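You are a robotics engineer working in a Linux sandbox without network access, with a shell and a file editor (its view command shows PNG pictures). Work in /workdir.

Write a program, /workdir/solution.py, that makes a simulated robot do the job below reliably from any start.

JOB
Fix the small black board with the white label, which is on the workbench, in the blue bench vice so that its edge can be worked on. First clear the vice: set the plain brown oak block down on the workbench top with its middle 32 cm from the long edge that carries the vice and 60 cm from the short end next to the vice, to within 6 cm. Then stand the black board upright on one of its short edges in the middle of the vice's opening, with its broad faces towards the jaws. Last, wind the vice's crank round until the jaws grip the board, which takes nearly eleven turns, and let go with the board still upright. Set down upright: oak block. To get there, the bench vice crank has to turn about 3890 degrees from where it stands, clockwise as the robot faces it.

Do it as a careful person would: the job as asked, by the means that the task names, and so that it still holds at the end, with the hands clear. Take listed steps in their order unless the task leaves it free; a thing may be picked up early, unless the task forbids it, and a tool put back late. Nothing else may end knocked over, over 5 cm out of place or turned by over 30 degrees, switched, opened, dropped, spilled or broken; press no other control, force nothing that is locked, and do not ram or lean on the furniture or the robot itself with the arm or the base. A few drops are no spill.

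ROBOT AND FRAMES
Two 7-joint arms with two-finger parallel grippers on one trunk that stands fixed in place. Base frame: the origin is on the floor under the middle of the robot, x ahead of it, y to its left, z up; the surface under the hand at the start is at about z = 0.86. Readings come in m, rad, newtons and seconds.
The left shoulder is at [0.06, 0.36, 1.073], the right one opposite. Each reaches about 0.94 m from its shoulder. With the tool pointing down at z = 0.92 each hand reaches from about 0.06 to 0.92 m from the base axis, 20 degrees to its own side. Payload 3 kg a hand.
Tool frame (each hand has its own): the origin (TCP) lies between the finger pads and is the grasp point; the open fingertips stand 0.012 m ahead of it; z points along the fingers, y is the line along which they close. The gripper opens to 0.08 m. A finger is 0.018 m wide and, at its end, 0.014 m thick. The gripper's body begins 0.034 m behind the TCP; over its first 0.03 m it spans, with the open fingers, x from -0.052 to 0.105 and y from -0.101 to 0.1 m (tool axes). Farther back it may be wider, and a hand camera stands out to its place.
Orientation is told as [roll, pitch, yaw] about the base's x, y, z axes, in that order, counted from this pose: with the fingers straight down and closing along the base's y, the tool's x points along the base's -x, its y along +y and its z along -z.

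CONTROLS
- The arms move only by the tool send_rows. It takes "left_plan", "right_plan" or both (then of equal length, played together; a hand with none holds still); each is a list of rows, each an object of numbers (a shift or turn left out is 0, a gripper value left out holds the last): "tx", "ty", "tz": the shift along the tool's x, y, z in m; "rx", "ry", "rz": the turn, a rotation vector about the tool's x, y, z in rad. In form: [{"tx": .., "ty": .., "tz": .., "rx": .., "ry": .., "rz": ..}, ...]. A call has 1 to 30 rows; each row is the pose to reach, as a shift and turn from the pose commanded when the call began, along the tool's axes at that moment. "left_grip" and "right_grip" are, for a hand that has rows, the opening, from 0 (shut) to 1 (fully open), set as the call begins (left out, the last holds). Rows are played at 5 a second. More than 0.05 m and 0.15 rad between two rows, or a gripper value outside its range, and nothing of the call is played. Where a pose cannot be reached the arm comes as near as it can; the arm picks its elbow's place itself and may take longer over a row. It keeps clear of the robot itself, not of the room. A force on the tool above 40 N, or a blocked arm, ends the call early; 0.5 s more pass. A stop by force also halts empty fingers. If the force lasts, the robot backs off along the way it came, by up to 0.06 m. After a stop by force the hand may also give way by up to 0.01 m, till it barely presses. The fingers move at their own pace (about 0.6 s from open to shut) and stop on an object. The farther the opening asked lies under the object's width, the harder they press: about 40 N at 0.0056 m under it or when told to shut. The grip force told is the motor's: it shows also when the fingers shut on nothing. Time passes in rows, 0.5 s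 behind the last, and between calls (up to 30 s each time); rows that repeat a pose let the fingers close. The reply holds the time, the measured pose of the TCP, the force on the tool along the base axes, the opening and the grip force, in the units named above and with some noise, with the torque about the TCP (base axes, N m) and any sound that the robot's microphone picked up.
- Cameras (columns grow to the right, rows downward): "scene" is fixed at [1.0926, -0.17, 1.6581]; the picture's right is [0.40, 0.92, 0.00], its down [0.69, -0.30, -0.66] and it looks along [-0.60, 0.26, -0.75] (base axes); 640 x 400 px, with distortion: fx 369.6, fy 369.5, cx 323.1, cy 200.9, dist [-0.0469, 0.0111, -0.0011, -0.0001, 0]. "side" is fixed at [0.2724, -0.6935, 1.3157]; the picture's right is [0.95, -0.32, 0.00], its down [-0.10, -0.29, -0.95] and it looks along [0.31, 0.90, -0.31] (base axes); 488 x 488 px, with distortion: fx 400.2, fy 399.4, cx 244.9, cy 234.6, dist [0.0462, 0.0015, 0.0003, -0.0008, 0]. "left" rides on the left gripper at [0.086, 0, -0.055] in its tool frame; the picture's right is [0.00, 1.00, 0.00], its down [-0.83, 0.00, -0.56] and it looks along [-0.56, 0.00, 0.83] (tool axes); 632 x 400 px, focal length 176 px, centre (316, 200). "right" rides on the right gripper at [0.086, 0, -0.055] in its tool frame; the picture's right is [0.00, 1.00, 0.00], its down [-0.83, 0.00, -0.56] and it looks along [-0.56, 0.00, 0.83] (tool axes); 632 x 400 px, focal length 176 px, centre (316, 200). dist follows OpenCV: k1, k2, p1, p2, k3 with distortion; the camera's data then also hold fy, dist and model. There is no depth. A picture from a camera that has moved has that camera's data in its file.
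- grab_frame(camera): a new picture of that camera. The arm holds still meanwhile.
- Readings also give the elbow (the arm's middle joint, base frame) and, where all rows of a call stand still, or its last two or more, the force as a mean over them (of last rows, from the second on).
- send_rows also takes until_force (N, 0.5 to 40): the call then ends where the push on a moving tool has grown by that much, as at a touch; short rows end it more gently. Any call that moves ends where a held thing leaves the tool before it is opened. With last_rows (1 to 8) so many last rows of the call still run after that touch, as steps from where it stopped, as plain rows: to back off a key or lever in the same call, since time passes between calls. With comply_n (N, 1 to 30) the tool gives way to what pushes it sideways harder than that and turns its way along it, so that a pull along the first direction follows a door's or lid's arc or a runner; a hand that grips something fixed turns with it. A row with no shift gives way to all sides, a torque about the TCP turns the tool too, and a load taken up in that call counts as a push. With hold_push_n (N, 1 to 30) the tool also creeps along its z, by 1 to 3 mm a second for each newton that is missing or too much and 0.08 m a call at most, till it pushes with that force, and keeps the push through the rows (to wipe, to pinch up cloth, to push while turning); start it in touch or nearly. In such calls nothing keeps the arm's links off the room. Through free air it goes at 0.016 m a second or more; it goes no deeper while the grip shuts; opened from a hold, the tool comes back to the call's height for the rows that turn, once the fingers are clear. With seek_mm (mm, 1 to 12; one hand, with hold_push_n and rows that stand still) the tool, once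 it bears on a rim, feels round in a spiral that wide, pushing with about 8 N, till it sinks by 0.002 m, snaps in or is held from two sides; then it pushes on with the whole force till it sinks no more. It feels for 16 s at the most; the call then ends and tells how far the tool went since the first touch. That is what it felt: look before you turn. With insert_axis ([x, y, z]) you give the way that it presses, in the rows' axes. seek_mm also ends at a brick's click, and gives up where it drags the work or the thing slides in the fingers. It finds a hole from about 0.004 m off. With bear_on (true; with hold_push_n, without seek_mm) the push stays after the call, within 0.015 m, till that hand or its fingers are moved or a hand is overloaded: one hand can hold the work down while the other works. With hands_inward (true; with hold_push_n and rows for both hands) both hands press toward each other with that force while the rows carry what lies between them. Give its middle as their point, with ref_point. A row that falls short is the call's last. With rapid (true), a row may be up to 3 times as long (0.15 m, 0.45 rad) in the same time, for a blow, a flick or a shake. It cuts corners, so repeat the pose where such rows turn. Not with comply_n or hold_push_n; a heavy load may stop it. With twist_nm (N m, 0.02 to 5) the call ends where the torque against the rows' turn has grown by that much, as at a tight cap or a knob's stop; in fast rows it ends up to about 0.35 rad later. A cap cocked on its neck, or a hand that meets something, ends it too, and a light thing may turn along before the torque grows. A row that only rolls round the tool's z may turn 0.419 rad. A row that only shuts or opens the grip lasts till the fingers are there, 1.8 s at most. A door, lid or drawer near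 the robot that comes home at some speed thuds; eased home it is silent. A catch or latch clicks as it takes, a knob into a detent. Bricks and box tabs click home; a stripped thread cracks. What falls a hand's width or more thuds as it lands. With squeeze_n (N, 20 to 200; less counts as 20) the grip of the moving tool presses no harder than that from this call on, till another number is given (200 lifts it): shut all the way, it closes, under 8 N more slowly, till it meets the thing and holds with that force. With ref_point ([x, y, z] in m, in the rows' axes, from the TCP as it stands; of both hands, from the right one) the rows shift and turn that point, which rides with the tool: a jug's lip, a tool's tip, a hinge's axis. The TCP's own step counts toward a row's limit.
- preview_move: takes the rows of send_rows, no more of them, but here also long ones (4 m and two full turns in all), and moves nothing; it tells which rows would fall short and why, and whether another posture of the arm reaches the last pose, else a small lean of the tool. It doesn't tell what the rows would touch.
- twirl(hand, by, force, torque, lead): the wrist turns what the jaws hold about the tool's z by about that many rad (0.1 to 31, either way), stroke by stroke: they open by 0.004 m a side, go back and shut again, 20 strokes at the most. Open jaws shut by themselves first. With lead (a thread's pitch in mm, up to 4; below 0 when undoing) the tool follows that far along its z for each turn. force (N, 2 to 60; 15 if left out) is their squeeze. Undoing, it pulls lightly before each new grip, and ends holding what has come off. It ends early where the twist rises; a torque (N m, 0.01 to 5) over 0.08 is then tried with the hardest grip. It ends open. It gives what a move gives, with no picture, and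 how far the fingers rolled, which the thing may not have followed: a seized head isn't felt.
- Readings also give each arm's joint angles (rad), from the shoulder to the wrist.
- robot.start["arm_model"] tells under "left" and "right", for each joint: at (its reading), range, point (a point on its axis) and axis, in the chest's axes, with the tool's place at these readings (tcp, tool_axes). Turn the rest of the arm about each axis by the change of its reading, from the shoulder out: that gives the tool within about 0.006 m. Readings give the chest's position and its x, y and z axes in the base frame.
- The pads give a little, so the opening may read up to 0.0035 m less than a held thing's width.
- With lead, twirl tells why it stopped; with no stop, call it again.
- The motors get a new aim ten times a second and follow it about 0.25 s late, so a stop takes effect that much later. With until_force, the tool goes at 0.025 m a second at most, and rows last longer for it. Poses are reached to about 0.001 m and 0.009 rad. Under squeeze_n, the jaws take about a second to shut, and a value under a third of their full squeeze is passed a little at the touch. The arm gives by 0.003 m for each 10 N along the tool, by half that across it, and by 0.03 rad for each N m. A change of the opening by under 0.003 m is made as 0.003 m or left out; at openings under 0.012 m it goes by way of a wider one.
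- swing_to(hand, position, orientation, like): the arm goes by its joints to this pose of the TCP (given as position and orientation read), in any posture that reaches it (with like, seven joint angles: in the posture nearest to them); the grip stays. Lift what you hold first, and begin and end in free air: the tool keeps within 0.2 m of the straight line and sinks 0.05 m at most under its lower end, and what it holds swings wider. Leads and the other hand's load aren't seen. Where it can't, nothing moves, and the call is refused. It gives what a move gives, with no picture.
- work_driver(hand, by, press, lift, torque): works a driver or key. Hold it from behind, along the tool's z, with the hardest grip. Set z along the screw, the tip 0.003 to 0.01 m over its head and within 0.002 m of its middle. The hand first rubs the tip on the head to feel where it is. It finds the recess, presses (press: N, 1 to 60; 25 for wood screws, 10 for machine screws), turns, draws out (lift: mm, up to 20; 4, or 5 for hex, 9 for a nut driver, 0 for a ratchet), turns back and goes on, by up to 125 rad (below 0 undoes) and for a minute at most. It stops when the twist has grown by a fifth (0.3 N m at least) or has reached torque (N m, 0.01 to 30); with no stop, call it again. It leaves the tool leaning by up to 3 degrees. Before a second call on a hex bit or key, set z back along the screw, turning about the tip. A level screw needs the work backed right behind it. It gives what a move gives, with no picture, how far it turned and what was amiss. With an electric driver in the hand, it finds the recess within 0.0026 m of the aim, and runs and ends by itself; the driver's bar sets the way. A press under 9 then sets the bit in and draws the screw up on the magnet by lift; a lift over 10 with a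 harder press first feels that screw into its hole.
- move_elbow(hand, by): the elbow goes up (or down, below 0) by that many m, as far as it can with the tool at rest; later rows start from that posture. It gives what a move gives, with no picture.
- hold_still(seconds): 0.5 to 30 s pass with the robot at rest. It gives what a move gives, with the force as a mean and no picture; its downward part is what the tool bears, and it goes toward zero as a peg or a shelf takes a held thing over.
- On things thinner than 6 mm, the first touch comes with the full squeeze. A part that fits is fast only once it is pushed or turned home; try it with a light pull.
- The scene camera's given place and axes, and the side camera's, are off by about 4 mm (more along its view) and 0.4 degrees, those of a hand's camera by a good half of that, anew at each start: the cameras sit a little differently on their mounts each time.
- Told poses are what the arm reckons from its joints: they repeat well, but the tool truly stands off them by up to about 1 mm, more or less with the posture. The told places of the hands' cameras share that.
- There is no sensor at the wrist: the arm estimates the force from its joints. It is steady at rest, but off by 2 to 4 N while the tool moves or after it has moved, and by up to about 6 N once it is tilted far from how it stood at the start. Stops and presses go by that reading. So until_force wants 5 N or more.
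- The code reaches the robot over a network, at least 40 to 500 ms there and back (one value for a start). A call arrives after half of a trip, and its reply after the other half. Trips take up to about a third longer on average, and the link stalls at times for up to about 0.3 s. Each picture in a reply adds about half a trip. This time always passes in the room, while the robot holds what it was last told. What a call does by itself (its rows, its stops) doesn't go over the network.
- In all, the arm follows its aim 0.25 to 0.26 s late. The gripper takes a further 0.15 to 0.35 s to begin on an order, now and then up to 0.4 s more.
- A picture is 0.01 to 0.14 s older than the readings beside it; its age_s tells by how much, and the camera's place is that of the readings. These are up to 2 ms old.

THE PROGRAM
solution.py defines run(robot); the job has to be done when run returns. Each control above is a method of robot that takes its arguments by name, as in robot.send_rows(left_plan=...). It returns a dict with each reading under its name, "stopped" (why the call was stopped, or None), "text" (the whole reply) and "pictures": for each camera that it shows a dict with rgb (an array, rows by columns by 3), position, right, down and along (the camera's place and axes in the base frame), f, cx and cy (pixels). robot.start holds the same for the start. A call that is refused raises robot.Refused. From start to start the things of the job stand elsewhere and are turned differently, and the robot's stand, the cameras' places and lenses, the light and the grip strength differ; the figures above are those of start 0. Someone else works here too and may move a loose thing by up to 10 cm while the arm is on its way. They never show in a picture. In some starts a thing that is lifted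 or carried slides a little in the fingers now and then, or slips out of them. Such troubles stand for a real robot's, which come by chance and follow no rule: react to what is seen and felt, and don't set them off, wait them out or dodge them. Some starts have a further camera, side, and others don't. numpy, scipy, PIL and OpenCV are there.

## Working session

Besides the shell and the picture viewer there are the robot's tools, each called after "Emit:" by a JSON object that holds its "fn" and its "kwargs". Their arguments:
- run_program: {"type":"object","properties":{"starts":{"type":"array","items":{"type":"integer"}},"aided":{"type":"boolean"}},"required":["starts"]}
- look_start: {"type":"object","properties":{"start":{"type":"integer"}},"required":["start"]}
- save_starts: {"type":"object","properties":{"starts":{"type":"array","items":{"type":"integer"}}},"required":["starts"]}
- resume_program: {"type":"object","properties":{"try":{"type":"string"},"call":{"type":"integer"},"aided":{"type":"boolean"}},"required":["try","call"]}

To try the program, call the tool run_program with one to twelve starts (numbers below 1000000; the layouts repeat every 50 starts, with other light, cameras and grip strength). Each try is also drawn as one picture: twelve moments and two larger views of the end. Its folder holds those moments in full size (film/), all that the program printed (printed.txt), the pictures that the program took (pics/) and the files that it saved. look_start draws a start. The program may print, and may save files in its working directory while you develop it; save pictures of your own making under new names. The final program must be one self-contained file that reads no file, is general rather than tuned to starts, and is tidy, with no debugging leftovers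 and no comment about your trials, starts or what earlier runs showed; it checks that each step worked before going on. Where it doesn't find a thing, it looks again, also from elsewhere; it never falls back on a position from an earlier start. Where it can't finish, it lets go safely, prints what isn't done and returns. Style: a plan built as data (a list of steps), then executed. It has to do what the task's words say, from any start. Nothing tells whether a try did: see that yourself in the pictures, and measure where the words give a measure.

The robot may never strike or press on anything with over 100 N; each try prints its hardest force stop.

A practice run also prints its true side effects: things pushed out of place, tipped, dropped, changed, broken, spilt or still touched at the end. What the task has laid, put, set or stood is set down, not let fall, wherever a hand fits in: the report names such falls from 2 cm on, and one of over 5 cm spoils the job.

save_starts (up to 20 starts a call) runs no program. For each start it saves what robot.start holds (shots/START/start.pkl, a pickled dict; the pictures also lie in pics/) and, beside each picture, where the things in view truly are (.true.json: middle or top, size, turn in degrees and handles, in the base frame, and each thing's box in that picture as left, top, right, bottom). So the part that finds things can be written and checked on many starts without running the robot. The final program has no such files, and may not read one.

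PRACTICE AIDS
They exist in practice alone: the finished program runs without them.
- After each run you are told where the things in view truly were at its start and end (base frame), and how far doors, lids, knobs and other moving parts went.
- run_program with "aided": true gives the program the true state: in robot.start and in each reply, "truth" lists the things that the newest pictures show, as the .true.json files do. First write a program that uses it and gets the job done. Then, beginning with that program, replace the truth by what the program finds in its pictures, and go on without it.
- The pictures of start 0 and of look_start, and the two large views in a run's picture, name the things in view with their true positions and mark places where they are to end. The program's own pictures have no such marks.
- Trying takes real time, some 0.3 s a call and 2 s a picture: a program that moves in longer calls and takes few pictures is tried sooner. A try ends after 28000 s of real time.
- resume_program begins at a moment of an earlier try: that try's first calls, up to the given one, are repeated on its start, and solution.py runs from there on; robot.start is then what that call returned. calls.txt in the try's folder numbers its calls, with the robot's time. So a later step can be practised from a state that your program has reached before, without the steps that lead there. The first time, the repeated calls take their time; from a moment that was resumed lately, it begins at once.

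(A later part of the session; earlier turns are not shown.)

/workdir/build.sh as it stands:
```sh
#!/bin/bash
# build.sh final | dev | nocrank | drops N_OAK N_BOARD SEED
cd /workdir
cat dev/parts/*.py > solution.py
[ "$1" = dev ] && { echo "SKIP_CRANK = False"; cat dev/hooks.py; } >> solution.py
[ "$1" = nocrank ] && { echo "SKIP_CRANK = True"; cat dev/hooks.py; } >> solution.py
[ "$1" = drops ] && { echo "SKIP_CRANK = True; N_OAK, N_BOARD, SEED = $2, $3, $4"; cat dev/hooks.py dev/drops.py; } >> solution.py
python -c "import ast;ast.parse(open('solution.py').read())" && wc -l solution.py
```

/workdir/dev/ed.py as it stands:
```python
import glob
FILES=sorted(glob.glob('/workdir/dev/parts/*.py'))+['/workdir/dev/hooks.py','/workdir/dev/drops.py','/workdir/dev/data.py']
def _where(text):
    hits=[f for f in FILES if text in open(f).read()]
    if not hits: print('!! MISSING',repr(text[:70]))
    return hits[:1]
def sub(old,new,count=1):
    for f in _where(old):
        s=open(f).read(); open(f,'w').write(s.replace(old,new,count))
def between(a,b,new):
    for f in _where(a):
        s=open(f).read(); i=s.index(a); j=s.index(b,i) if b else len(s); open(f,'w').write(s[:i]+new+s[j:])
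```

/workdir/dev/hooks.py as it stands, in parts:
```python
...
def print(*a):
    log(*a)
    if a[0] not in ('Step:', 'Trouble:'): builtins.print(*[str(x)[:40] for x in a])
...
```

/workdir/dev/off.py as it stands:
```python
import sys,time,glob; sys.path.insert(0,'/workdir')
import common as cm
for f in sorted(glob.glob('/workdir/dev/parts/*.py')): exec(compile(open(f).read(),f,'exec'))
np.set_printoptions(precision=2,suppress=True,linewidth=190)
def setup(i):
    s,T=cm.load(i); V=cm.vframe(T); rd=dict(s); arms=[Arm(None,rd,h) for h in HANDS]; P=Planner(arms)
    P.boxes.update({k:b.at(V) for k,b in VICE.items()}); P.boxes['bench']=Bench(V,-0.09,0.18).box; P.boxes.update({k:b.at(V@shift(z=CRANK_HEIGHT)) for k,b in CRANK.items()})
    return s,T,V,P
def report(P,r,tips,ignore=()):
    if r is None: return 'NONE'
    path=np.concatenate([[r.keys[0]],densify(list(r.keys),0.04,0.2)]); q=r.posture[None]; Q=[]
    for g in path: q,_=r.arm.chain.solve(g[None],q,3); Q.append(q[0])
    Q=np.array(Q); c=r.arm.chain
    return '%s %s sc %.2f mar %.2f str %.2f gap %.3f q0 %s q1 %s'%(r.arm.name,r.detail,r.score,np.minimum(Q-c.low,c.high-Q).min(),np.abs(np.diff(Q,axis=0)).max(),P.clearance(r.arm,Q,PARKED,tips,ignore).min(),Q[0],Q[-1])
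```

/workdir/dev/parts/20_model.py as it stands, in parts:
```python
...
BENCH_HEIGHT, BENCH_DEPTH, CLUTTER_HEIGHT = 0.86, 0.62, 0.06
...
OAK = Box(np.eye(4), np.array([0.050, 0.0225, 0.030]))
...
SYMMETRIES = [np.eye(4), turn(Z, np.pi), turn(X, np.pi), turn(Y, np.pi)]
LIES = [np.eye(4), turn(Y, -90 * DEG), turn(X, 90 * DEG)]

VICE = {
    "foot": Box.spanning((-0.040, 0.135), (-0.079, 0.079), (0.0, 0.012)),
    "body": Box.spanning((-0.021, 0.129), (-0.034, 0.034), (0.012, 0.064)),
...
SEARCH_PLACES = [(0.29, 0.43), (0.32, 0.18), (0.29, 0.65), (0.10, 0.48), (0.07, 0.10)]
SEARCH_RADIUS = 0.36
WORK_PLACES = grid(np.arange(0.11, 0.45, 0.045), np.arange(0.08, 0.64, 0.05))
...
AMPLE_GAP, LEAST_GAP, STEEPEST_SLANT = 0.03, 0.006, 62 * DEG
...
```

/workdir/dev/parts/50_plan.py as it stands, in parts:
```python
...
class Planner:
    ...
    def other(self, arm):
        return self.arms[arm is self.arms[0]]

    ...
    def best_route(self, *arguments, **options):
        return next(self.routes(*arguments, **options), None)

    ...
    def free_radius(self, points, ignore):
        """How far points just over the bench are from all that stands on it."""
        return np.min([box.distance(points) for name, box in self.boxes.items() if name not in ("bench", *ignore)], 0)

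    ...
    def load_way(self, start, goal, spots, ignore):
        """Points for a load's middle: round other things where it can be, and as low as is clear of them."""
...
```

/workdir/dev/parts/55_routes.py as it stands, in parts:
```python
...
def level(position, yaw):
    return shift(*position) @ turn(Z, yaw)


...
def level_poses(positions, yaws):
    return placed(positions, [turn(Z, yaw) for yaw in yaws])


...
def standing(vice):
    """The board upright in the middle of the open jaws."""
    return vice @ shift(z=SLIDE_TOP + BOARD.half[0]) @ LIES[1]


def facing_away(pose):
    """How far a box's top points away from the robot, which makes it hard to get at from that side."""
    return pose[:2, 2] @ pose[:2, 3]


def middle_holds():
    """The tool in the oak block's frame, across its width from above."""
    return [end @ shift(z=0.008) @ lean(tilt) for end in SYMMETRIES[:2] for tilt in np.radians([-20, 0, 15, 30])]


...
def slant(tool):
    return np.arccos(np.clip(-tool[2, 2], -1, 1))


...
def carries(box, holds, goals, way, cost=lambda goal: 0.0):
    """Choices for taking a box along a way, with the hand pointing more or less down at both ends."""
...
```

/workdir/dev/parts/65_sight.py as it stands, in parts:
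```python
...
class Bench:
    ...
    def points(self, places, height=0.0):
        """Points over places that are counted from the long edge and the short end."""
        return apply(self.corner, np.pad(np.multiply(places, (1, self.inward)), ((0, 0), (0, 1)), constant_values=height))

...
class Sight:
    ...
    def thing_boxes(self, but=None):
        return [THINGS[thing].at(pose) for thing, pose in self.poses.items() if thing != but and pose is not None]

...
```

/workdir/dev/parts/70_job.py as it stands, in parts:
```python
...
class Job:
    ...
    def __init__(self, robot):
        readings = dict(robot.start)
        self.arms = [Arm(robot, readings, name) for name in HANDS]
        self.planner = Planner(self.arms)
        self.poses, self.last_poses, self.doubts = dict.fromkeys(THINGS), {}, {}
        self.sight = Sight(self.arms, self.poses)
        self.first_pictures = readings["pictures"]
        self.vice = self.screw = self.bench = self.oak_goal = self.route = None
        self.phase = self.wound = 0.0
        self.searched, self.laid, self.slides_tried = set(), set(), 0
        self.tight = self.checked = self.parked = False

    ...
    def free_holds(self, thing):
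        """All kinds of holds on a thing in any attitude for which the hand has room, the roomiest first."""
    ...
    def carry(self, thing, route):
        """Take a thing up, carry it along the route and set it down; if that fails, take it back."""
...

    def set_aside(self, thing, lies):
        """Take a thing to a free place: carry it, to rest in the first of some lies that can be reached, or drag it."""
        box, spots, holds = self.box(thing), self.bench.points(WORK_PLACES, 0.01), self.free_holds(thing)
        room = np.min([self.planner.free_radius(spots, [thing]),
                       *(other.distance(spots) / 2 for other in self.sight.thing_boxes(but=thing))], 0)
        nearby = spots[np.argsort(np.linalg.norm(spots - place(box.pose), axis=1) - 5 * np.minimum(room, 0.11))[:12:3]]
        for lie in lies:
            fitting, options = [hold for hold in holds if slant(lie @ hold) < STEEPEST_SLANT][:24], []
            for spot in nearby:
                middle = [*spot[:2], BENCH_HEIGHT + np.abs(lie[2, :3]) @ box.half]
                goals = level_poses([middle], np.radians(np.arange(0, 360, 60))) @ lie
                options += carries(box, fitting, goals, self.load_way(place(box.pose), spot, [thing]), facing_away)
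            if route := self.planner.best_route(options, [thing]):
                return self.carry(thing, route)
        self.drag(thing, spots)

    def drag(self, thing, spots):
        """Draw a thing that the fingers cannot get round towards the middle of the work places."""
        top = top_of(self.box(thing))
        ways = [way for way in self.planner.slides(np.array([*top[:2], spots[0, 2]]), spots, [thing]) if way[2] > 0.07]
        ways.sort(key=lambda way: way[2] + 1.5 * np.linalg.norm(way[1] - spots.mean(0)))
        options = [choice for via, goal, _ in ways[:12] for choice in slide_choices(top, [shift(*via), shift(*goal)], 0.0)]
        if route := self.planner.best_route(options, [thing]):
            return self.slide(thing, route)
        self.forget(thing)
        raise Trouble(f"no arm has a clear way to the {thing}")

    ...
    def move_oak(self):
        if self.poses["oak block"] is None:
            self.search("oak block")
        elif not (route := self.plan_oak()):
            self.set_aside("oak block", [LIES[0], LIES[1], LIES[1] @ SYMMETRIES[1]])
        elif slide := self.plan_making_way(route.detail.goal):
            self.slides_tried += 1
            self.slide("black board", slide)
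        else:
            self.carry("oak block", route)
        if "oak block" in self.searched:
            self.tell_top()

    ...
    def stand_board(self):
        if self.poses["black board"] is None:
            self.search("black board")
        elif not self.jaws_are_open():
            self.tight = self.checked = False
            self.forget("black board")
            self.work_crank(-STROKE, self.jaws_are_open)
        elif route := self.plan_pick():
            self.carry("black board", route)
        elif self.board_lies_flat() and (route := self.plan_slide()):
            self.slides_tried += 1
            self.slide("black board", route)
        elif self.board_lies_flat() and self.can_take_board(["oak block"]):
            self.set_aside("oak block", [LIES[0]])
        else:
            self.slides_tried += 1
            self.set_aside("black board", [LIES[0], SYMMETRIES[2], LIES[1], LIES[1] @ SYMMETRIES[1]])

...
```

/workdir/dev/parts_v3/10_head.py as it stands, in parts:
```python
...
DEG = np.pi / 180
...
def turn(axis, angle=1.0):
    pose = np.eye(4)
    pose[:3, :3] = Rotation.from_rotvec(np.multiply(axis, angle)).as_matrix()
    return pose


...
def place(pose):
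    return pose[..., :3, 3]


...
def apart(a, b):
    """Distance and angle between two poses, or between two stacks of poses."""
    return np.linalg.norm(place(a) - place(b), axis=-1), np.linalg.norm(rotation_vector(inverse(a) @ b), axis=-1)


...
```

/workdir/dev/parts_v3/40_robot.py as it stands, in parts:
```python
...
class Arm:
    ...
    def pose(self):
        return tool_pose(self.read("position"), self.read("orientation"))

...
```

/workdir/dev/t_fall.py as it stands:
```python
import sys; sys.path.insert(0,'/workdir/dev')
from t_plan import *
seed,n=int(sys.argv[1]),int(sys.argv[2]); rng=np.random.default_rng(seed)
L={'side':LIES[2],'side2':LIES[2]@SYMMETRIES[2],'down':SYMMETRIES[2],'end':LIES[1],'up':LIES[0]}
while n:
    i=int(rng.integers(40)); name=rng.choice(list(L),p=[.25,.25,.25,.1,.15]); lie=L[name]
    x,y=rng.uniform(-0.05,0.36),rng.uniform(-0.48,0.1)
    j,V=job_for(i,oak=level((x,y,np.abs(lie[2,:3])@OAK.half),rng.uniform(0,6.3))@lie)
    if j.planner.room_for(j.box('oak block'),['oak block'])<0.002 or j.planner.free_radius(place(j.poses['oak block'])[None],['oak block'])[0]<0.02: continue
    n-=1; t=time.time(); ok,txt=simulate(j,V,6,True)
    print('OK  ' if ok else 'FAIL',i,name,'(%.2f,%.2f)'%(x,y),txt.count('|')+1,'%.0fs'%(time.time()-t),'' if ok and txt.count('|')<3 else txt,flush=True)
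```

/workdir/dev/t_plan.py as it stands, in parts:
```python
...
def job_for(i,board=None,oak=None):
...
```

```bash
cd /workdir; cat dev/parts/60_view.py dev/parts/65_sight.py
```

```text
# ---------------------------------------------------------------- matching outlines to pictures

def ramp(values, zero, one):
    return np.clip((values - zero) / (one - zero), 0, 1)


def sample(image, pixels):
    """An image's values at pixel places (..., 2)."""
    flat = np.pad(pixels.reshape(-1, 2) - 0.5, ((0, -(pixels.size // 2) % 1024 + 1024), (0, 0)))
    values = cv2.remap(image, flat.astype(np.float32).reshape(-1, 1024, 2), None, cv2.INTER_LINEAR,
                       borderMode=cv2.BORDER_REPLICATE)
    return values.reshape(len(flat), -1)[:pixels.size // 2].reshape(pixels.shape[:-1] + image.shape[2:])


class Outline:
    """Points along the edges of some boxes, each with the normals of the two faces that meet there."""

    def __init__(self, boxes, spacing):
        marks = []
        for box, axis in product(boxes, range(3)):
            along, first, second = np.roll(np.eye(3), -axis, 0)
            number = max(1, round(2 * box.half[axis] / spacing))
            for a, b, part in product((-1, 1), (-1, 1), (2 * np.arange(number) + 1) / number - 1):
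                point = apply(box.pose, [box.half * (a * first + b * second + part * along)])[0]
                if all(other.distance(point) > 0.001 for other in boxes if other is not box):
                    marks.append([point, box.pose[:3, :3] @ (a * first), box.pose[:3, :3] @ (b * second)])
        self.points, self.first, self.second = np.swapaxes(marks, 0, 1)


class View:
    """One picture, with its camera and with maps of what each pixel may show."""

    def __init__(self, picture, hand):
        self.camera = shift(*picture["position"])
        self.camera[:3, :3] = np.transpose([picture["right"], picture["down"], picture["along"]])
        self.focal = np.array([picture["f"], picture.get("fy", picture["f"])])
        self.centre = np.array([picture["cx"], picture["cy"]])
        self.distortion = picture.get("dist")
        self.rgb = cv2.GaussianBlur(picture["rgb"].astype(np.float32), (0, 0), 0.7)
        red, green, blue = np.moveaxis(np.log(cv2.GaussianBlur(self.rgb, (0, 0), 0.8) + 6), 2, 0)
        self.tints = np.dstack([(red + green) / 2 - blue, red - green, green])
        self.depth = np.full(red.shape, np.inf, np.float32)
        self.hand, self.bench, self.likeness = hand, None, {}

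    def pixels(self, points):
        """Where points given in the camera's frame show."""
        rays = points[..., :2] / np.maximum(points[..., 2:], 1e-3)
        if self.distortion is not None:
            square = np.minimum((rays ** 2).sum(-1, keepdims=True), 2.0)
            rays = rays * (1 + self.distortion[0] * square + self.distortion[1] * square ** 2)
        return rays * self.focal + self.centre

    def in_sight(self, points, pixels):
        """Which of these points in the camera's frame lie in the picture, with nothing known before them."""
        column, row = np.moveaxis(np.clip(pixels, 0, np.array(self.depth.shape[::-1]) - 1).astype(int), -1, 0)
        framed = ((pixels > 3) & (pixels < np.array(self.depth.shape[::-1]) - 3)).all(-1)
        return framed & (points[..., 2] > 0.02) & (points[..., 2] < self.depth[row, column] + 0.008)

    def read(self, image, points):
        """An image's values at points in the base frame, and which of the points are in sight."""
        points = (points - place(self.camera)) @ self.camera[:3, :3]
        pixels = self.pixels(points)
        return sample(image, pixels), self.in_sight(points, pixels)

    def is_near(self, points, most):
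        """Which points are within a distance and are looked down on, not grazed."""
        distances = np.linalg.norm(points - place(self.camera), axis=-1)
        return (distances < most) & (self.camera[2, 3] - points[..., 2] > 0.5 * distances)

    def bench_reach(self, frame, first, strip):
        """How far the bench top's colour goes on along a frame's x, judged over a strip of its y."""
        distances = np.arange(first, 0.5, 0.002)
        tints, seen = self.read(self.tints, apply(frame, grid(distances, strip, [0])).reshape(len(distances), -1, 3))
        shown = seen.sum(1) >= 3
        if not shown.any():
            return np.inf
        yellow, red, light = np.transpose([np.median(row[mask], 0) - self.bench for row, mask in zip(tints[shown], seen[shown])])
        beyond = ndimage.median_filter((np.abs(red) > 0.045) | (yellow < -0.15) | (light < -1.0), 15, mode="nearest")
        return distances[shown][beyond.argmax()] if beyond.any() and not beyond[0] else np.inf

    def hide_behind(self, boxes):
        """Note how far each pixel's ray gets before it meets the hand or one of the boxes."""
        rows, columns = self.depth.shape
        pixels = np.stack(np.meshgrid(np.arange(1.01, columns, 2), np.arange(1.01, rows, 2)), -1)
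        rays = np.pad((pixels - self.centre) / self.focal, ((0, 0), (0, 0), (0, 1)), constant_values=1)
        depth = np.full(rays.shape[:2], np.inf)
        for box in self.hand + boxes:
            camera = inverse(box.pose) @ self.camera
            slopes = np.tensordot(camera[:3, :3], rays, (1, 2)) + 1e-9
            walls = [(side * box.half - place(camera))[:, None, None] / slopes for side in (-1, 1)]
            near, far = np.minimum(*walls).max(0), np.maximum(*walls).min(0)
            depth = np.where((0 < near) & (near < far), np.minimum(depth, near), depth)
        self.depth = depth.repeat(2, 0).repeat(2, 1)

    def classify(self, bench):
        """Work out the maps of likeness from the pixels' tints against the bench top's."""
        self.bench = bench
        yellow, red, light = np.moveaxis(self.tints - np.float32(bench), 2, 0)
        blue = ramp(yellow + 2 * red, -0.5, -0.8)
        oak = ramp(red, 0.02, 0.07) * ramp(red + 0.09 * light, -0.03, 0.01) * ramp(yellow, -0.2, -0.08)
        rust = red - 0.4 * yellow
        stain = np.maximum(ramp(rust, 0.035, 0.075) * ramp(light, -0.4, -0.7), ramp(light, -1.7, -2.1))
        mauve = ramp(rust, 0.018, 0.04) * ramp(yellow, -0.08, -0.18) * ramp(light, 0.3, 0.1) * (1 - blue)
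        sheen = ramp(yellow + 0.2 * np.minimum(light, 0), -0.09, -0.21) * (1 - blue) * ramp(red, 0.2, 0.13)
        steel = cv2.dilate(np.isfinite(self.depth).astype(np.uint8), None, iterations=3)
        self.likeness = {
            "bench": (-0.12 < yellow) * (yellow < 0.3) * (np.abs(red) < 0.07) * ramp(light, -1.1, -0.8),
            "vice": blue,
            "black board": np.max([stain * (1 - oak), mauve, sheen * (1 - 0.7 * steel)], 0).astype(np.float32),
            "oak block": oak,
            "label": ramp(yellow, -0.1, -0.2) * ramp(light, -0.5, -0.25),
            "pad": ramp(light, -0.2, -1.0),
            "crank bar": ramp(light, -2.0, 0.0),
            "crank handle": ramp(light, -0.7, -2.0),
        }

    def match(self, outline, poses, kind, reach):
        """For each pose: how well the outline sits on a border of that kind, and how much of it is in sight."""
        local = inverse(self.camera) @ poses
        eye = place(inverse(local))
        side = np.subtract(*[np.sign(eye @ normals.T - (outline.points * normals).sum(1))
                             for normals in (outline.first, outline.second)]) / 2
        points = apply(local, outline.points)
        pixels = self.pixels(points)
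        along = self.pixels(apply(local, outline.points + 1e-4 * np.cross(outline.first, outline.second))) - pixels
        stride = np.maximum(reach * self.focal[0] / np.maximum(points[..., 2], 0.02), 1.0) * side
        outward = along[..., ::-1] * (-1, 1) * (stride / (np.linalg.norm(along, axis=-1) + 1e-9))[..., None]
        inner, outer = sample(self.rgb, pixels - outward), sample(self.rgb, pixels + outward)
        contrast = np.abs(inner - outer).sum(-1) / (np.maximum(inner, outer).sum(-1) + 30)
        likeness = self.likeness[kind]
        outward *= 1 + 1 / np.maximum(np.abs(stride), 1)[..., None]
        border = sample(likeness, pixels - outward) - sample(likeness, pixels + outward)
        seen = (side != 0) & self.in_sight(points, pixels)
        fit = (0.6 * border + 0.4 * np.tanh(3 * contrast)) * seen
        return np.array([fit.sum(1), seen.sum(1)]) / np.maximum(np.abs(side).sum(1), 1)


def share(views, kind, box):
    """How much of a box has the likeness of a kind. Grazed faces mirror other things, so they count for little."""
    steps, likeness, weights = np.linspace(-0.7, 0.7, 8), [], []
    for view, axis, side in product(views, range(3), (-1, 1)):
        face = np.roll(grid(steps, steps, [side]), axis + 1, 1) * box.half
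        eye = place(inverse(box.pose) @ view.camera) - face.mean(0)
        values, seen = view.read(view.likeness[kind], apply(box.pose, face))
        likeness.append(ramp(values, 0.15, 0.55))
        weights.append(seen * max(side * eye[axis] / np.linalg.norm(eye), 0) ** 3 / box.half[axis] + 1e-9)
    return np.average(likeness, weights=weights)


def agreement(views, kind, points):
    """The likeness of points to a kind, as a mean over the pictures that show them."""
    likeness, seen = np.swapaxes([view.read(view.likeness[kind], points) for view in views], 0, 1)
    return (likeness * seen).sum(0) / np.maximum(seen.sum(0), 1)


def level_freedoms(pose, radius):
    """Sliding and turning on a level surface, in the axes of a pose."""
    x, y, z = pose[:3, :3]
    return np.array([[*x, 0, 0, 0], [*y, 0, 0, 0], [0, 0, 0, *z / radius]])


def nudges(freedoms, step):
    """Small motions: all mixes of steps either way in each freedom (a shift and a turn)."""
    twists = grid(*[(0, -1, 1, -2, 2) if len(freedoms) <= 3 else (0, -1, 1)] * len(freedoms)) @ freedoms * step
    motions = np.tile(np.eye(4), (len(twists), 1, 1))
    motions[:, :3, :3], motions[:, :3, 3] = Rotation.from_rotvec(twists[:, 3:]).as_matrix(), twists[:, :3]
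    return motions


def refine(views, outline, kind, pose, freedoms, step, finest=0.0003):
    """Move the pose in ever smaller steps to where the outline fits best; gives it with its fit and share in sight."""
    while True:
        poses = pose @ nudges(freedoms, step)
        fit, seen = sum(view.match(outline, poses, kind, step) for view in views)
        best = np.argmax(fit - HIDDEN_FIT * seen)
        pose, step = poses[best], step * (0.7 if len(freedoms) <= 3 else 0.8)
        if step < finest:
            return pose, fit[best] / max(seen[best], 0.01), seen[best]


# ---------------------------------------------------------------- finding things

class Bench:
    """The bench top, and which square centimetres of it have something on them."""

    def __init__(self, vice, edge, end):
        self.corner, self.inward = vice @ shift(edge, end), -np.sign(end)
        self.box = Box.spanning((0, BENCH_DEPTH + 0.02), (-2.0, 2.0), (-BENCH_HEIGHT, 0)).at(self.corner)
        axes = np.arange(0.015, BENCH_DEPTH - 0.02, 0.01), np.arange(0.015, 1.0, 0.01)
        self.cells = self.points(grid(*axes)).reshape(len(axes[0]), -1, 3)
        self.suspect, self.taken = np.ones(self.cells.shape[:2], bool), np.zeros(self.cells.shape[:2], bool)
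        self.room = np.ones(self.taken.shape)

    def points(self, places, height=0.0):
        """Points over places that are counted from the long edge and the short end."""
        return apply(self.corner, np.pad(np.multiply(places, (1, self.inward)), ((0, 0), (0, 1)), constant_values=height))

    def update(self, view, known):
        """A cell is taken if the last two pictures of it showed no bench; known boxes are left out."""
        likeness, seen = view.read(view.likeness["bench"], self.cells)
        seen &= view.is_near(self.cells, 0.7)
        self.taken[seen] = (self.suspect & (likeness < 0.5))[seen]
        self.suspect[seen] = likeness[seen] < 0.5
        clutter = self.taken & (np.min([box.distance(self.cells) for box in known], 0) > 0.02)
        clutter = ndimage.binary_opening(clutter, np.ones((2, 2)))
        self.room = 0.01 * ndimage.distance_transform_edt(~clutter) - 0.005 if clutter.any() else np.ones(clutter.shape)

    def distance(self, points):
        """How far points are from the clutter."""
        local = (points - place(self.corner)) @ self.corner[:3, :3]
        index = (local[..., :2] * (1, self.inward) - 0.015) / 0.01
        inside = np.clip(index, 0, np.array(self.room.shape) - 1)
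        across = ndimage.map_coordinates(self.room, np.moveaxis(inside, -1, 0), order=1)
        across = np.hypot(np.maximum(across, 0), 0.01 * np.linalg.norm(index - inside, axis=-1))
        return np.hypot(across, np.maximum(local[..., 2] - CLUTTER_HEIGHT, 0))


class Sight:
    """Takes pictures and finds the vice, the bench's edges and the loose things in them."""

    def __init__(self, arms, poses):
        self.arms, self.poses = {arm.name: arm for arm in arms}, poses
        self.mounts, self.bench_tints = defaultdict(list), defaultdict(list)
        self.bench_points = grid(np.arange(0.3, 1.0, 0.02), np.arange(-0.7, 0.7, 0.02), [BENCH_HEIGHT])
        self.vice_boxes, self.bench = [], None

    def thing_boxes(self, but=None):
        return [THINGS[thing].at(pose) for thing, pose in self.poses.items() if thing != but and pose is not None]

    def look(self, camera):
        """A new picture from one camera."""
        return self.admit(camera, self.arms["left"].call("grab_frame", camera=camera)["pictures"][camera])

    def admit(self, camera, picture):
        """Make a picture ready for use."""
        arm = self.arms.get(camera)
        view = View(picture, arm.boxes() if arm else [])
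        view.hide_behind(self.vice_boxes + self.thing_boxes())
        tints, seen = view.read(view.tints, self.bench_points)
        if seen.sum() > 300 or not self.bench_tints[camera]:
            tints = tints[seen] if seen.sum() > 100 else view.tints[::4, ::4].reshape(-1, 3)
            warm = tints[tints[:, 0] > np.percentile(tints[:, 0], 80) - 0.15]
            self.bench_tints[camera].append(np.median(warm[warm[:, 1] <= np.percentile(warm[:, 1], 70)], 0))
        view.hide_behind(self.vice_boxes)
        view.classify(np.median(self.bench_tints[camera], 0))
        if arm:
            self.calibrate(arm, view)
        return view

    def calibrate(self, arm, view):
        """Correct a hand camera's told place by where its pictures show the open finger pads."""
        mounts = self.mounts[arm.name]
        if arm.opening > FULL_OPENING - 0.0006:
            view.depth.fill(np.inf)
            pads, fit, _ = refine([view], Outline(PADS, 0.0015), "pad", arm.pose, np.eye(6)[:3], 0.002)
            if fit > FAIR_FIT:
                mounts.append(place(inverse(arm.pose) @ pads))
        if mounts:
            view.camera[:3, 3] -= arm.pose[:3, :3] @ np.median(mounts, 0)
        view.hide_behind(self.vice_boxes)

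    def find_vice(self, views):
        """The vice's rough pose, from any pictures that show it, else None."""
        outline = Outline([VICE[name] for name in BLUE_PARTS], 0.025)
        readings = [view.read(view.likeness["vice"], self.bench_points + 0.04 * Z) for view in views]
        blue = sum((likeness - 0.5) * seen for likeness, seen in readings)
        poses = level_poses(self.bench_points[np.argsort(-blue)[:300]], np.radians(np.arange(-90, 91, 15)))
        fits = sum(view.match(outline, poses, "vice", 0.012)[0] for view in views)
        found = [refine(views, outline, "vice", pose, level_freedoms(pose, 0.1), 0.008, 0.002)
                 for pose in poses[np.argsort(-fits)[:6]]]
        pose, fit, seen = max(found, key=lambda result: result[1] * result[2])
        return pose if fit > 0.22 and seen > 0.9 else None

    def measure_vice(self, view, vice):
        """The vice's exact pose, from a picture taken over it."""
        view.hide_behind(self.thing_boxes())
        outline = Outline([VICE[name] for name in BLUE_PARTS], 0.006)
        vice, fit, seen = refine([view], outline, "vice", vice, level_freedoms(vice, 0.1), 0.007)
        if fit < 0.2 or seen < 0.5:
            raise Trouble("the vice does not show clearly from close by")
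        return vice

    def measure_bench(self, view, vice):
        """The bench, from where its colour ends before the vice and beside it."""
        view.hide_behind(self.vice_boxes)
        beside = np.arange(0.09, 0.17, 0.01)
        edge = view.bench_reach(vice @ turn(Z, np.pi), 0.02, [*beside, *-beside])
        end = min((side * view.bench_reach(vice @ turn(Z, side * 90 * DEG), 0.11, -side * np.arange(-0.06, 0.2, 0.01))
                   for side in (-1, 1)), key=abs)
        if not np.isfinite([edge, end]).all():
            raise Trouble("the bench's edges do not show")
        self.bench = Bench(vice, -edge, end)
        self.bench_points = self.bench.cells.reshape(-1, 3)
        return self.bench

    @staticmethod
    def crank_phase(views, vice, phases):
        """The one of some phases at which the crank's dark handle and bright bar fit the pictures best."""
        poses = np.array([crank_pose(vice, phase) for phase in phases])
        fits = sum(view.match(Outline([CRANK[part]], 0.004), poses, part, reach)[0]
                   for view in views for part in CRANK for reach in (0.002, 0.004))
        return phases[ndimage.uniform_filter1d(fits, 3).argmax()]

    def resting_poses(self, thing, views, vice, point):
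        """Ways to rest near a point, on the bench, on the jaws or between them, that have a thing's colour."""
        steps, poses = np.arange(-0.07, 0.075, 0.01), []
        surfaces = [self.bench_points, apply(vice, grid(steps, steps, [JAW_TOP])),
                    apply(vice, grid(steps[4:-4], steps[2:-2], [SLIDE_TOP]))]
        for surface, lie in product(surfaces, LIES):
            spots = surface + Z * (np.abs(lie[2, :3]) @ THINGS[thing].half)
            likely = agreement(views, thing, spots[:, None] + grid(*[(-0.007, 0.007)] * 3)).mean(1) > 0.45
            near = np.linalg.norm(spots - point, axis=1) < SEARCH_RADIUS
            poses.append(level_poses(spots[likely & near], np.radians(np.arange(0, 180, 12))) @ lie)
        return np.concatenate(poses)

    @staticmethod
    def tumbled_poses(thing, views, point):
        """Poses turned every way, at the places near a point where the pictures agree best on the thing's colour."""
        steps, heights = np.arange(-0.16, 0.165, 0.01), BENCH_HEIGHT + np.arange(0.005, 0.2, 0.01)
        cells = grid(point[0] + steps, point[1] + steps, heights).reshape(len(steps), len(steps), -1, 3)
        density = ndimage.gaussian_filter(ramp(agreement(views, thing, cells), 0.55, 0.85), 1.5, mode="constant")
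        peaks = np.argsort(-(density * (density == ndimage.maximum_filter(density, 5))).ravel())[:3]
        spots = cells.reshape(-1, 3)[peaks, None] + grid(*[(-0.01, 0, 0.01)] * 3)
        return placed(spots.reshape(-1, 3), [turn(twist) for twist in Rotation.random(500, 0).as_rotvec()])

    def fit(self, thing, views, pose, tumbled=False):
        """A pose made exact, after a score of how sure it is."""
        box, outline = THINGS[thing], Outline([THINGS[thing]], 0.01 if tumbled else 0.005)
        freedoms = np.diag([1, 1, 1, 25, 20, 20]) if tumbled else level_freedoms(pose, 0.05)
        pose, fit, seen = refine(views, outline, thing, pose, freedoms, 0.005, 0.0006 if tumbled else 0.0003)
        edges, others = apply(pose, outline.points), self.vice_boxes + self.thing_boxes(but=thing)
        gap = min(edges[:, 2].min() - BENCH_HEIGHT, *(other.distance(edges).min() for other in others))
        score = (fit * ramp(seen / (1 + tumbled), 0.3, 0.6) * ramp(share(views, thing, box.at(pose)), 0.5, 0.8)
                 * ramp(abs(gap), 0.012, 0.005) * (0.7 + 0.3 * ramp(self.bench.distance(place(pose)[None])[0], 0, 0.03)))
        if thing == "black board" and pose[2, 3] < BENCH_HEIGHT + 0.01:
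            score *= 0.85 + 0.15 * ramp(share(views, "label", box.at(pose)), 0.02, 0.07)
        return score, pose

    def best_fit(self, thing, views, poses, tumbled=False):
        """The best that can be made of some rough poses, after its score."""
        found, outline = [(0.0, None)], Outline([THINGS[thing]], 0.02)
        fit, seen = np.hstack([sum(view.match(outline, part, thing, 0.007) for view in views)
                               for part in np.array_split(poses, 1 + len(poses) // 5000)])
        rank = np.where(seen > 0.4, fit - HIDDEN_FIT * seen, -np.inf)
        while len(found) <= 8 and np.isfinite(rank).any():
            best = poses[rank.argmax()]
            found.append(self.fit(thing, views, best, tumbled))
            alike = (np.abs((poses[:, :3, :3] * best[:3, :3]).sum(1)) > 0.87).all(1)
            rank[alike & (np.linalg.norm(place(poses) - place(best), axis=1) < 0.025)] = -np.inf
        return max(found, key=lambda result: result[0])

    def find(self, thing, views, vice, point):
        """Where pictures of the surroundings of a point show a loose thing best, after a score."""
        for view in views:
            view.hide_behind(self.vice_boxes + self.thing_boxes(but=thing))
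        score, pose = self.best_fit(thing, views, self.resting_poses(thing, views, vice, point))
        if len(views) > 2 and score < SURE_FIT:
            tumbled = self.best_fit(thing, views, self.tumbled_poses(thing, views, point), True)
            if tumbled[0] > score + 0.06:
                return tumbled
        return score, pose

    def check(self, thing, view):
        """A loose thing's exact pose if a picture shows it about where it is known to be, else None."""
        view.hide_behind(self.vice_boxes + self.thing_boxes(but=thing))
        score, pose = self.fit(thing, [view], self.poses[thing])
        distance, angle = apart(pose, self.poses[thing])
        return pose if score > LEAST_FIT and distance < 0.014 and angle < 12 * DEG else None

    def top_grain(self, view, oak):
        """Above zero if the oak block's upper face shows its top's unbroken line of grain; zero if it shows badly."""
        view.hide_behind(self.vice_boxes + self.thing_boxes(but="oak block"))
        along, across = np.arange(-0.044, 0.045, 0.002), np.arange(-0.018, 0.0185, 0.001)
        face = apply(oak, grid(along, across, [OAK.half[2]])).reshape(len(along), -1, 3)
        light, seen = view.read(np.log(view.rgb.mean(2) + 6), face)
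        eye = place(inverse(oak) @ view.camera) - OAK.half[2] * Z
        darkness = ndimage.uniform_filter((light[:, :-10] + light[:, 10:]) / 2 - light[:, 5:-5], (9, 2))
        return darkness.min(0).max() - GRAIN_DARKNESS if seen.all() and eye[2] > 0.45 * np.linalg.norm(eye) else 0.0

    def held(self, arm, hold):
        """The tool's pose in the held board's frame as the hand's camera shows it; as before if that is not clear."""
        view, pose = self.look(arm.name), arm.pose @ inverse(hold)
        face = apply(pose, grid(*np.linspace(-0.6, 0.6, 7) * BOARD.half[:2, None], [0]))
        unlike = np.abs(view.tints - np.median(view.read(view.tints, face)[0], 0))
        view.likeness["face"] = np.exp(-unlike @ np.float32([3, 6, 2]))
        x, y, z = hold[:3, :3].T
        freedoms = np.array([[*x, 0, 0, 0], [*z, 0, 0, 0], [0, 0, 0, *20 * y]])
        outline, guesses = Outline([BOARD.grown(-0.0007)], 0.003), pose @ nudges(freedoms, 0.012)
        fit, seen = view.match(outline, guesses, "face", 0.006)
        found = [refine([view], outline, "face", guess, freedoms, 0.005, 0.00012)
                 for guess in (pose, *guesses[np.argsort(HIDDEN_FIT * seen - fit)[:5]])]
        pose, fit, seen = max(found, key=lambda result: (result[1] - HIDDEN_FIT) * result[2])
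        return inverse(pose) @ arm.pose if fit > LEAST_FIT and seen > 0.4 else hold
```

```bash
cd /workdir; cat > /tmp/e.py <<'EOF'
import sys; sys.path.insert(0,'dev')
from ed import *
between('def facing_away(pose):','def middle_holds', '''def awkwardness(pose):
    """How nearly a resting box would have to be tipped to or from the robot, which is harder than sideways."""
    return abs(pose[:2, 2 if abs(pose[2, 0]) > 0.7 else 0] @ pose[:2, 3])


''')
between('    def set_aside(self, thing, lies):','    def drag(', '''    def set_aside(self, thing, lies):
        """Take a thing to a free, handy place, to rest in the first of some lies that can be reached; else drag it."""
        box, spots, holds = self.box(thing), self.bench.points(WORK_PLACES, 0.01), self.free_holds(thing)
        room = np.min([self.planner.free_radius(spots, [thing]),
                       *(other.distance(spots) / 2 for other in self.sight.thing_boxes(but=thing))], 0)
        remoteness = np.linalg.norm(spots - self.bench.points([HANDY_PLACE]), axis=1)
        handy = spots[np.argsort(remoteness - 5 * np.minimum(room, 0.11))[:12:3]]
        self.awkward_poses.append(box.pose)

        def cost(goal):
            distance, angle = apart(np.array(self.awkward_poses), goal)
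            return 0.5 * awkwardness(goal) + ((distance < 0.08) & (angle < 45 * DEG)).sum()

        for lie in lies:
            fitting, options = [hold for hold in holds if slant(lie @ hold) < STEEPEST_SLANT][:24], []
            for spot in handy:
                middle = [*spot[:2], BENCH_HEIGHT + np.abs(lie[2, :3]) @ box.half]
                goals = level_poses([middle], np.radians(np.arange(0, 360, 60))) @ lie
                options += carries(box, fitting, goals, self.load_way(place(box.pose), spot, [thing]), cost)
            if route := self.planner.best_route(options, [thing]):
                return self.carry(thing, route)
        self.drag(thing, spots)

''')
sub('SEARCH_RADIUS = 0.36','SEARCH_RADIUS, HANDY_PLACE = 0.36, (0.29, 0.43)')
sub('self.searched, self.laid, self.slides_tried = set(), set(), 0','self.searched, self.laid, self.awkward_poses, self.slides_tried = set(), set(), [], 0')
sub('''LIES = [np.eye(4), turn(Y, -90 * DEG), turn(X, 90 * DEG)]
''','''LIES = [np.eye(4), turn(Y, -90 * DEG), turn(X, 90 * DEG)]
BASE, END, SIDE = LIES
OTHER_END, OTHER_SIDE, TOP = END @ SYMMETRIES[1], SIDE @ SYMMETRIES[1], SYMMETRIES[2]
''')
sub('[LIES[0], LIES[1], LIES[1] @ SYMMETRIES[1]]','[BASE, END, OTHER_END, SIDE, OTHER_SIDE, TOP]')
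sub('[LIES[0], SYMMETRIES[2], LIES[1], LIES[1] @ SYMMETRIES[1]]','[BASE, TOP, END, OTHER_END]')
sub('self.set_aside("oak block", [LIES[0]])','self.set_aside("oak block", [BASE])')
sub('BOARD.half[0]) @ LIES[1]','BOARD.half[0]) @ END')
EOF
python /tmp/e.py; ./build.sh dev; head -12 dev/data.py; (timeout 560 python dev/t_fall.py 1 22 > /tmp/f1.txt & timeout 560 python dev/t_fall.py 2 22 > /tmp/f2.txt; wait); cat /tmp/f1.txt /tmp/f2.txt | cut -c1-260
```

```text
1710 solution.py
import sys; sys.path.insert(0,'/workdir/dev')
from off import *
import pickle
S0=cm.load(0)[0]
def armof(r,h): return Arm(None,{**S0,**r},h)
def hand_pics(starts=range(40),runs=('008',)):
    """(tag, cam name, readings, picture, truth dict)"""
    for i in starts:
        s,T=cm.load(i)
        for h in HANDS: yield f's{i}{h[0]}',h,s,s['pictures'][h],T
    for run in runs:
        for f in sorted(glob.glob(f'/workdir/runs/{run}*/g_*.pkl')):
OK   20 side2 (0.29,-0.24) 2 12s 
OK   3 end (0.17,-0.29) 2 16s 
OK   1 side2 (0.14,-0.40) 2 11s 
FAIL 36 side2 (0.26,-0.32) 6 20s oak r 0.01 sl[20, 20] spin64 ->[ 24 -35   2]S | oak r -0.39 sl[20, 20] spin-119 ->[ 24 -35   2]S | oak r -1.17 sl[20, 20] spin119 ->[ 24 -35   2]S | oak r -1.24 sl[0, 0] spin-59 ->[ 24 -35   2]S | oak r -0.40 sl[35, 35] spin0 -
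OK   8 up (0.34,-0.06) 2 40s 
FAIL 36 side (0.35,-0.18) 1 3s FAIL no arm has a clear way to the oak block
FAIL 11 down (0.27,-0.12) 6 23s oak l -0.04 sl[20, 20] spin-31 ->[ 20 -25   3] | oak l -0.25 sl[20, 20] spin59 ->[ 20 -25   3] | oak r 0.01 sl[0, 0] spin59 ->[ 20 -25   3] | oak r -0.94 sl[0, 0] spin0 ->[ 20 -25   3] | oak r -1.21 sl[0, 0] spin-59 ->[ 20 -25  
OK   17 down (0.14,-0.44) 3 16s 
OK   1 up (0.19,-0.33) 1 16s 
OK   23 down (0.26,-0.39) 3 12s 
OK   20 down (0.27,-0.37) 3 17s 
OK   14 side (0.30,0.02) 4 15s DRAG r -0.04 ->[34 -5] | DRAG r 0.14 ->[ 24 -10] | oak r -0.21 sl[45, 45] spin58 ->[ 24 -15   5]E | oak r 0.10 sl[35, 55] spin-14 ->[ 23 -42   3]
OK   7 side2 (0.06,-0.48) 2 4s 
OK   10 end (0.07,-0.36) 1 10s 
FAIL 28 end (0.35,-0.39) 6 30s oak r -0.08 sl[35, 35] spin65 ->[ 20 -25   5]E | oak l -0.03 sl[20, 20] spin0 ->[ 24 -15   5]E | oak r -0.05 sl[35, 35] spin0 ->[ 29 -25   5]E | oak l -0.22 sl[45, 45] spin60 ->[ 24 -15   5]E | oak l -0.06 sl[35, 35] spin0 ->[ 20
OK   13 side2 (0.19,-0.47) 2 9s 
OK   35 up (0.29,0.03) 1 8s 
OK   9 end (0.02,-0.26) 1 12s 
OK   1 side (0.11,-0.48) 2 13s 
OK   29 end (0.09,-0.16) 1 9s 
OK   30 side (0.06,-0.44) 2 11s 
FAIL 39 end (0.24,-0.41) 6 31s oak r -0.32 sl[35, 35] spin-75 ->[ 29 -40   5]E | oak r -1.00 sl[35, 35] spin0 ->[ 29 -40   5]E | oak r -1.15 sl[35, 35] spin60 ->[ 29 -40   5]E | oak r -2.16 sl[35, 35] spin-60 ->[ 29 -40   5]E | oak r -2.15 sl[35, 35] spin60 ->
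OK   33 side2 (0.28,-0.43) 3 21s 
OK   10 down (0.03,-0.45) 3 17s 
OK   8 down (0.01,-0.23) 3 16s 
FAIL 26 side2 (0.21,0.08) 6 18s oak l 0.01 sl[20, 20] spin53 ->[29  5  2]S | oak l -0.32 sl[20, 20] spin60 ->[34  5  2]S | oak l -0.37 sl[20, 20] spin59 ->[29  5  2]S | oak l -1.34 sl[20, 20] spin0 ->[29  5  2]S | oak l -1.48 sl[20, 20] spin-59 ->[29  5  2]S |
OK   15 side (0.09,-0.18) 2 6s 
OK   22 side (-0.01,-0.36) 2 5s 
OK   27 down (0.30,-0.11) 5 19s oak l -0.06 sl[20, 20] spin-26 ->[ 20 -35   3] | oak r -0.29 sl[35, 55] spin-59 ->[ 20 -35   5]E | oak r 0.07 sl[20, 20] spin0 ->[ 24 -45   5]E | oak r -0.07 sl[20, 20] spin60 ->[ 20 -35   5]E | oak r 0.05 sl[45, 45] spin-30 ->[
OK   23 down (0.30,-0.23) 3 12s 
OK   20 down (0.29,-0.19) 3 15s 
OK   25 down (0.04,-0.42) 3 11s 
OK   17 up (0.19,-0.04) 1 9s 
OK   15 side (0.02,-0.37) 2 6s 
OK   6 side (0.29,-0.42) 3 17s 
FAIL 32 down (0.20,-0.19) 6 27s oak l -1.09 sl[35, 55] spin191 ->[ 20 -30   5]E | oak r -0.02 sl[20, 20] spin59 ->[ 20 -30   5]E | oak r -0.03 sl[20, 20] spin60 ->[ 20 -25   5]E | oak l -0.14 sl[35, 35] spin-60 ->[ 29 -25   5]E | oak l -1.03 sl[55, 55] spin60 
OK   30 side (0.23,-0.16) 4 22s oak l -0.39 sl[45, 45] spin74 ->[ 11 -25   5]E | oak r 0.03 sl[0, 0] spin59 ->[ 11 -25   5]E | oak l -0.06 sl[45, 45] spin0 ->[ 11 -25   3] | oak r 0.22 sl[0, 0] spin-14 ->[ 23 -42   3]
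OK   31 up (0.27,-0.47) 3 29s 
FAIL 11 side (0.29,-0.42) 6 19s oak r -0.01 sl[20, 20] spin39 ->[ 20 -25   2]S | oak r -0.21 sl[0, 0] spin-59 ->[ 20 -25   2]S | oak l -0.04 sl[20, 20] spin-59 ->[ 24 -15   2]S | oak l -0.66 sl[35, 35] spin0 ->[ 20 -25   2]S | oak l -0.27 sl[20, 20] spin59 ->[
OK   20 side2 (0.08,-0.45) 4 22s oak r -0.23 sl[45, 45] spin-170 ->[ 20 -40   5]E | oak r 0.10 sl[0, 0] spin0 ->[ 16 -30   5]E | oak r 0.10 sl[0, 0] spin0 ->[  7 -25   5]E | oak l -0.36 sl[35, 55] spin-59 ->[ 23 -39   3]
FAIL 39 side2 (0.16,-0.48) 6 16s oak r -0.36 sl[20, 20] spin126 ->[ 29 -40   2]S | oak r -0.05 sl[20, 20] spin59 ->[ 29 -40   2]S | oak r -1.05 sl[45, 45] spin0 ->[ 29 -40   2]S | oak r -1.39 sl[20, 20] spin-59 ->[ 29 -40   2]S | oak r -2.05 sl[20, 20] spin59 
OK   38 end (-0.02,-0.37) 1 4s 
FAIL 22 down (0.32,0.02) 6 23s DRAG l 0.14 ->[29 -5] | oak l -0.13 sl[35, 35] spin13 ->[ 24 -15   3] | oak l -0.42 sl[35, 35] spin0 ->[ 20 -25   3] | oak l -0.25 sl[20, 20] spin59 ->[ 20 -25   3] | oak r 0.00 sl[0, 0] spin59 ->[ 20 -25   3] | oak r -0.94 sl[0,
OK   10 up (0.20,-0.43) 1 11s 
```

```bash
cd /workdir; cat dev/parts/30_kin.py; cat > /tmp/m.py <<'EOF'
import sys; sys.path.insert(0,'/workdir/dev')
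from t_plan import *
i=int(sys.argv[1]); x,y=map(float,sys.argv[2:4])
for name,lie,to in (('side',SIDE,END),('top',TOP,END),('end',END,BASE)):
    row=[]
    for yaw in range(0,180 if name!='end' else 360,20 if name!='end' else 40):
        j,V=job_for(i,oak=level((x,y,np.abs(lie[2,:3])@OAK.half),yaw*DEG)@lie)
        box=j.box('oak block'); holds=j.free_holds('oak block'); opts=[]; nf=0
        for l in (to,to@SYMMETRIES[1]):
            fit=[h for h in holds if slant(l@h)<STEEPEST_SLANT and abs((l@h)[2,1])<.3]; nf+=len(fit)
            spot=place(box.pose).copy(); spot[2]=0.87
            goals=level_poses([[*spot[:2],0.86+np.abs(l[2,:3])@OAK.half]],np.radians(np.arange(0,360,30)))@l
            opts+=carries(box,fit,goals,j.load_way(place(box.pose),spot,['oak block']))
        r=j.planner.best_route(opts,['oak block'])
        row.append('%d:%.2f n%d %s'%(yaw,awkwardness(box.pose),nf,'%s%.2f'%(r.arm.name[0],r.score) if r else '--'))
    print(name,place(box.pose).round(2),' | '.join(row),flush=True)
EOF
(python /tmp/m.py 36 0.24 -0.35 > /tmp/m1 & python /tmp/m.py 11 0.2 -0.25 > /tmp/m2; wait); cat /tmp/m1 /tmp/m2
```

```text
# ---------------------------------------------------------------- kinematics and clearance

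class Chain:
    """One arm's kinematics, worked for many postures (n, 7) at once."""

    def __init__(self, model, chest, side):
        self.side = side
        self.zero = np.array(model["at"])
        self.low, self.high = np.array(model["range"]).T
        self.low[[3, 5]] = 0.55, 0.0  # the elbow and the wrist never quite straighten
        self.points = apply(chest, model["point"])
        self.axes = np.array(model["axis"]) @ chest[:3, :3].T
        self.axes /= np.linalg.norm(self.axes, axis=1, keepdims=True)
        self.skews = np.cross(np.eye(3), self.axes[:, None])
        tool_axes = Rotation.from_matrix(np.transpose(model["tool_axes"]))
        self.tool = chest @ shift(*model["tcp"]) @ turn(tool_axes.as_rotvec())

    def forward(self, joints):
        """The tool's poses, and a point on each joint's axis with that axis."""
        link = np.tile(np.eye(4), (len(joints), 1, 1))
        points, axes = [], []
        for point, axis, skew, angle in zip(self.points, self.axes, self.skews, (joints - self.zero).T):
            points.append(link[:, :3, :3] @ point + place(link))
            axes.append(link[:, :3, :3] @ axis)
            sine, cosine = np.sin(angle)[:, None, None], np.cos(angle)[:, None, None]
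            link[:, :3, :3] = link[:, :3, :3] @ (np.eye(3) + sine * skew + (1 - cosine) * (skew @ skew))
            link[:, :3, 3] = points[-1] - link[:, :3, :3] @ point
        return link @ self.tool, np.stack(points, 1), np.stack(axes, 1)

    def solve(self, goals, joints, rounds, margin=0.0):
        """Least joint motion towards the goal poses; gives the postures and what they fall short by."""
        for left in range(rounds, -1, -1):
            tool, points, axes = self.forward(joints)
            twist = rotation_vector(goals[:, :3, :3] @ tool[:, :3, :3].transpose(0, 2, 1))
            error = np.hstack([place(goals) - place(tool), 0.3 * twist])
            if not left:
                return joints, np.linalg.norm(error, axis=1)
            effect = np.concatenate([np.cross(axes, place(tool)[:, None] - points), 0.3 * axes], 2)
            normal = effect.transpose(0, 2, 1) @ effect + 1e-4 * np.eye(6)
            change = (effect @ np.linalg.solve(normal, error[..., None]))[..., 0]
            change /= np.maximum(1, np.abs(change).max(1, keepdims=True) / 0.5)
            joints = np.clip(joints + change, self.low + margin, self.high - margin)

    def seeds(self, goals):
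        """Elbow-up postures (n, k, 7) to solve from, with the elbow and the wrist turned variously."""
        offset = place(goals) - self.points[0]
        bearing = np.arctan2(offset[:, 1], offset[:, 0]) * self.axes[0, 2]
        postures = np.array([(-swivel, 0.5, 1.2 * swivel, 1.7, 0, 1.2, roll)
                             for swivel in (-0.6, 0, 0.6) for roll in (-2.6, -0.8, 1.0)])
        return postures + bearing[:, None, None] * np.eye(7)[0]

    def balls(self, joints):
        """Centres (n, k, 3) and radii (k) of balls that cover the hand and forearm, then the upper arm."""
        tool, points, axes = self.forward(joints)
        shoulder, elbow, wrist = points[:, 0], points[:, 3], points[:, 5]
        back = axes[:, 4] * np.sign(((elbow - wrist) * axes[:, 4]).sum(1, keepdims=True))
        strut = -self.side * axes[:, 5]
        forearm = [(0, 0.082, 0.052), (0, 0.03, 0.055), (0, -0.015, 0.055), (0.07, 0.09, 0.035),
                   (0.14, 0.075, 0.04), (0.2, 0.02, 0.06), (0.28, 0, 0.062), (0.36, 0, 0.065)]
        parts = [(wrist + along * back + aside * strut, radius) for along, aside, radius in forearm]
        parts += [(elbow + aside * axes[:, 3], 0.068) for aside in (-0.05, 0.05)]
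        parts += [((shoulder + points[:, 2]) / 2, 0.07)]
        parts += [(shoulder + aside * axes[:, 1], 0.07) for aside in (-0.06, 0.06)]
        parts += [(shoulder - depth * Z, 0.075) for depth in (0.1, 0.2, 0.28)]
        centres = np.concatenate([apply(tool, HAND_BALLS[:, :3]), np.stack([c for c, _ in parts], 1)], 1)
        return centres, np.append(HAND_BALLS[:, 3], [radius for _, radius in parts])


side [ 0.83 -0.13  0.88] 0:0.83 n12 -- | 20:0.74 n13 -- | 40:0.55 n13 -- | 60:0.30 n14 -- | 80:0.02 n14 -- | 100:0.27 n14 -- | 120:0.53 n14 -- | 140:0.72 n13 -- | 160:0.82 n13 --
top [ 0.83 -0.13  0.89] 0:0.83 n14 -- | 20:0.74 n16 -- | 40:0.55 n18 -- | 60:0.30 n18 -- | 80:0.02 n18 -- | 100:0.27 n18 -- | 120:0.53 n18 -- | 140:0.72 n18 -- | 160:0.82 n16 --
end [ 0.83 -0.13  0.91] 0:0.83 n20 -- | 40:0.55 n20 -- | 80:0.02 n20 -- | 120:0.53 n20 -- | 160:0.82 n20 -- | 200:0.74 n20 -- | 240:0.30 n20 -- | 280:0.27 n20 -- | 320:0.72 n20 --
side [ 0.79 -0.03  0.88] 0:0.79 n14 -- | 20:0.73 n14 r-0.92 | 40:0.59 n14 r-0.67 | 60:0.37 n14 r-0.78 | 80:0.11 n14 -- | 100:0.17 n14 -- | 120:0.42 n13 -- | 140:0.62 n14 -- | 160:0.75 n14 --
top [ 0.79 -0.03  0.89] 0:0.79 n18 -- | 20:0.73 n18 -- | 40:0.59 n18 r-0.71 | 60:0.37 n18 -- | 80:0.11 n18 -- | 100:0.17 n18 -- | 120:0.42 n17 -- | 140:0.62 n18 -- | 160:0.75 n18 --
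end [ 0.79 -0.03  0.91] 0:0.79 n20 -- | 40:0.59 n20 -- | 80:0.11 n20 -- | 120:0.42 n20 -- | 160:0.75 n20 -- | 200:0.73 n20 -- | 240:0.37 n20 -- | 280:0.17 n20 -- | 320:0.62 n20 --
```

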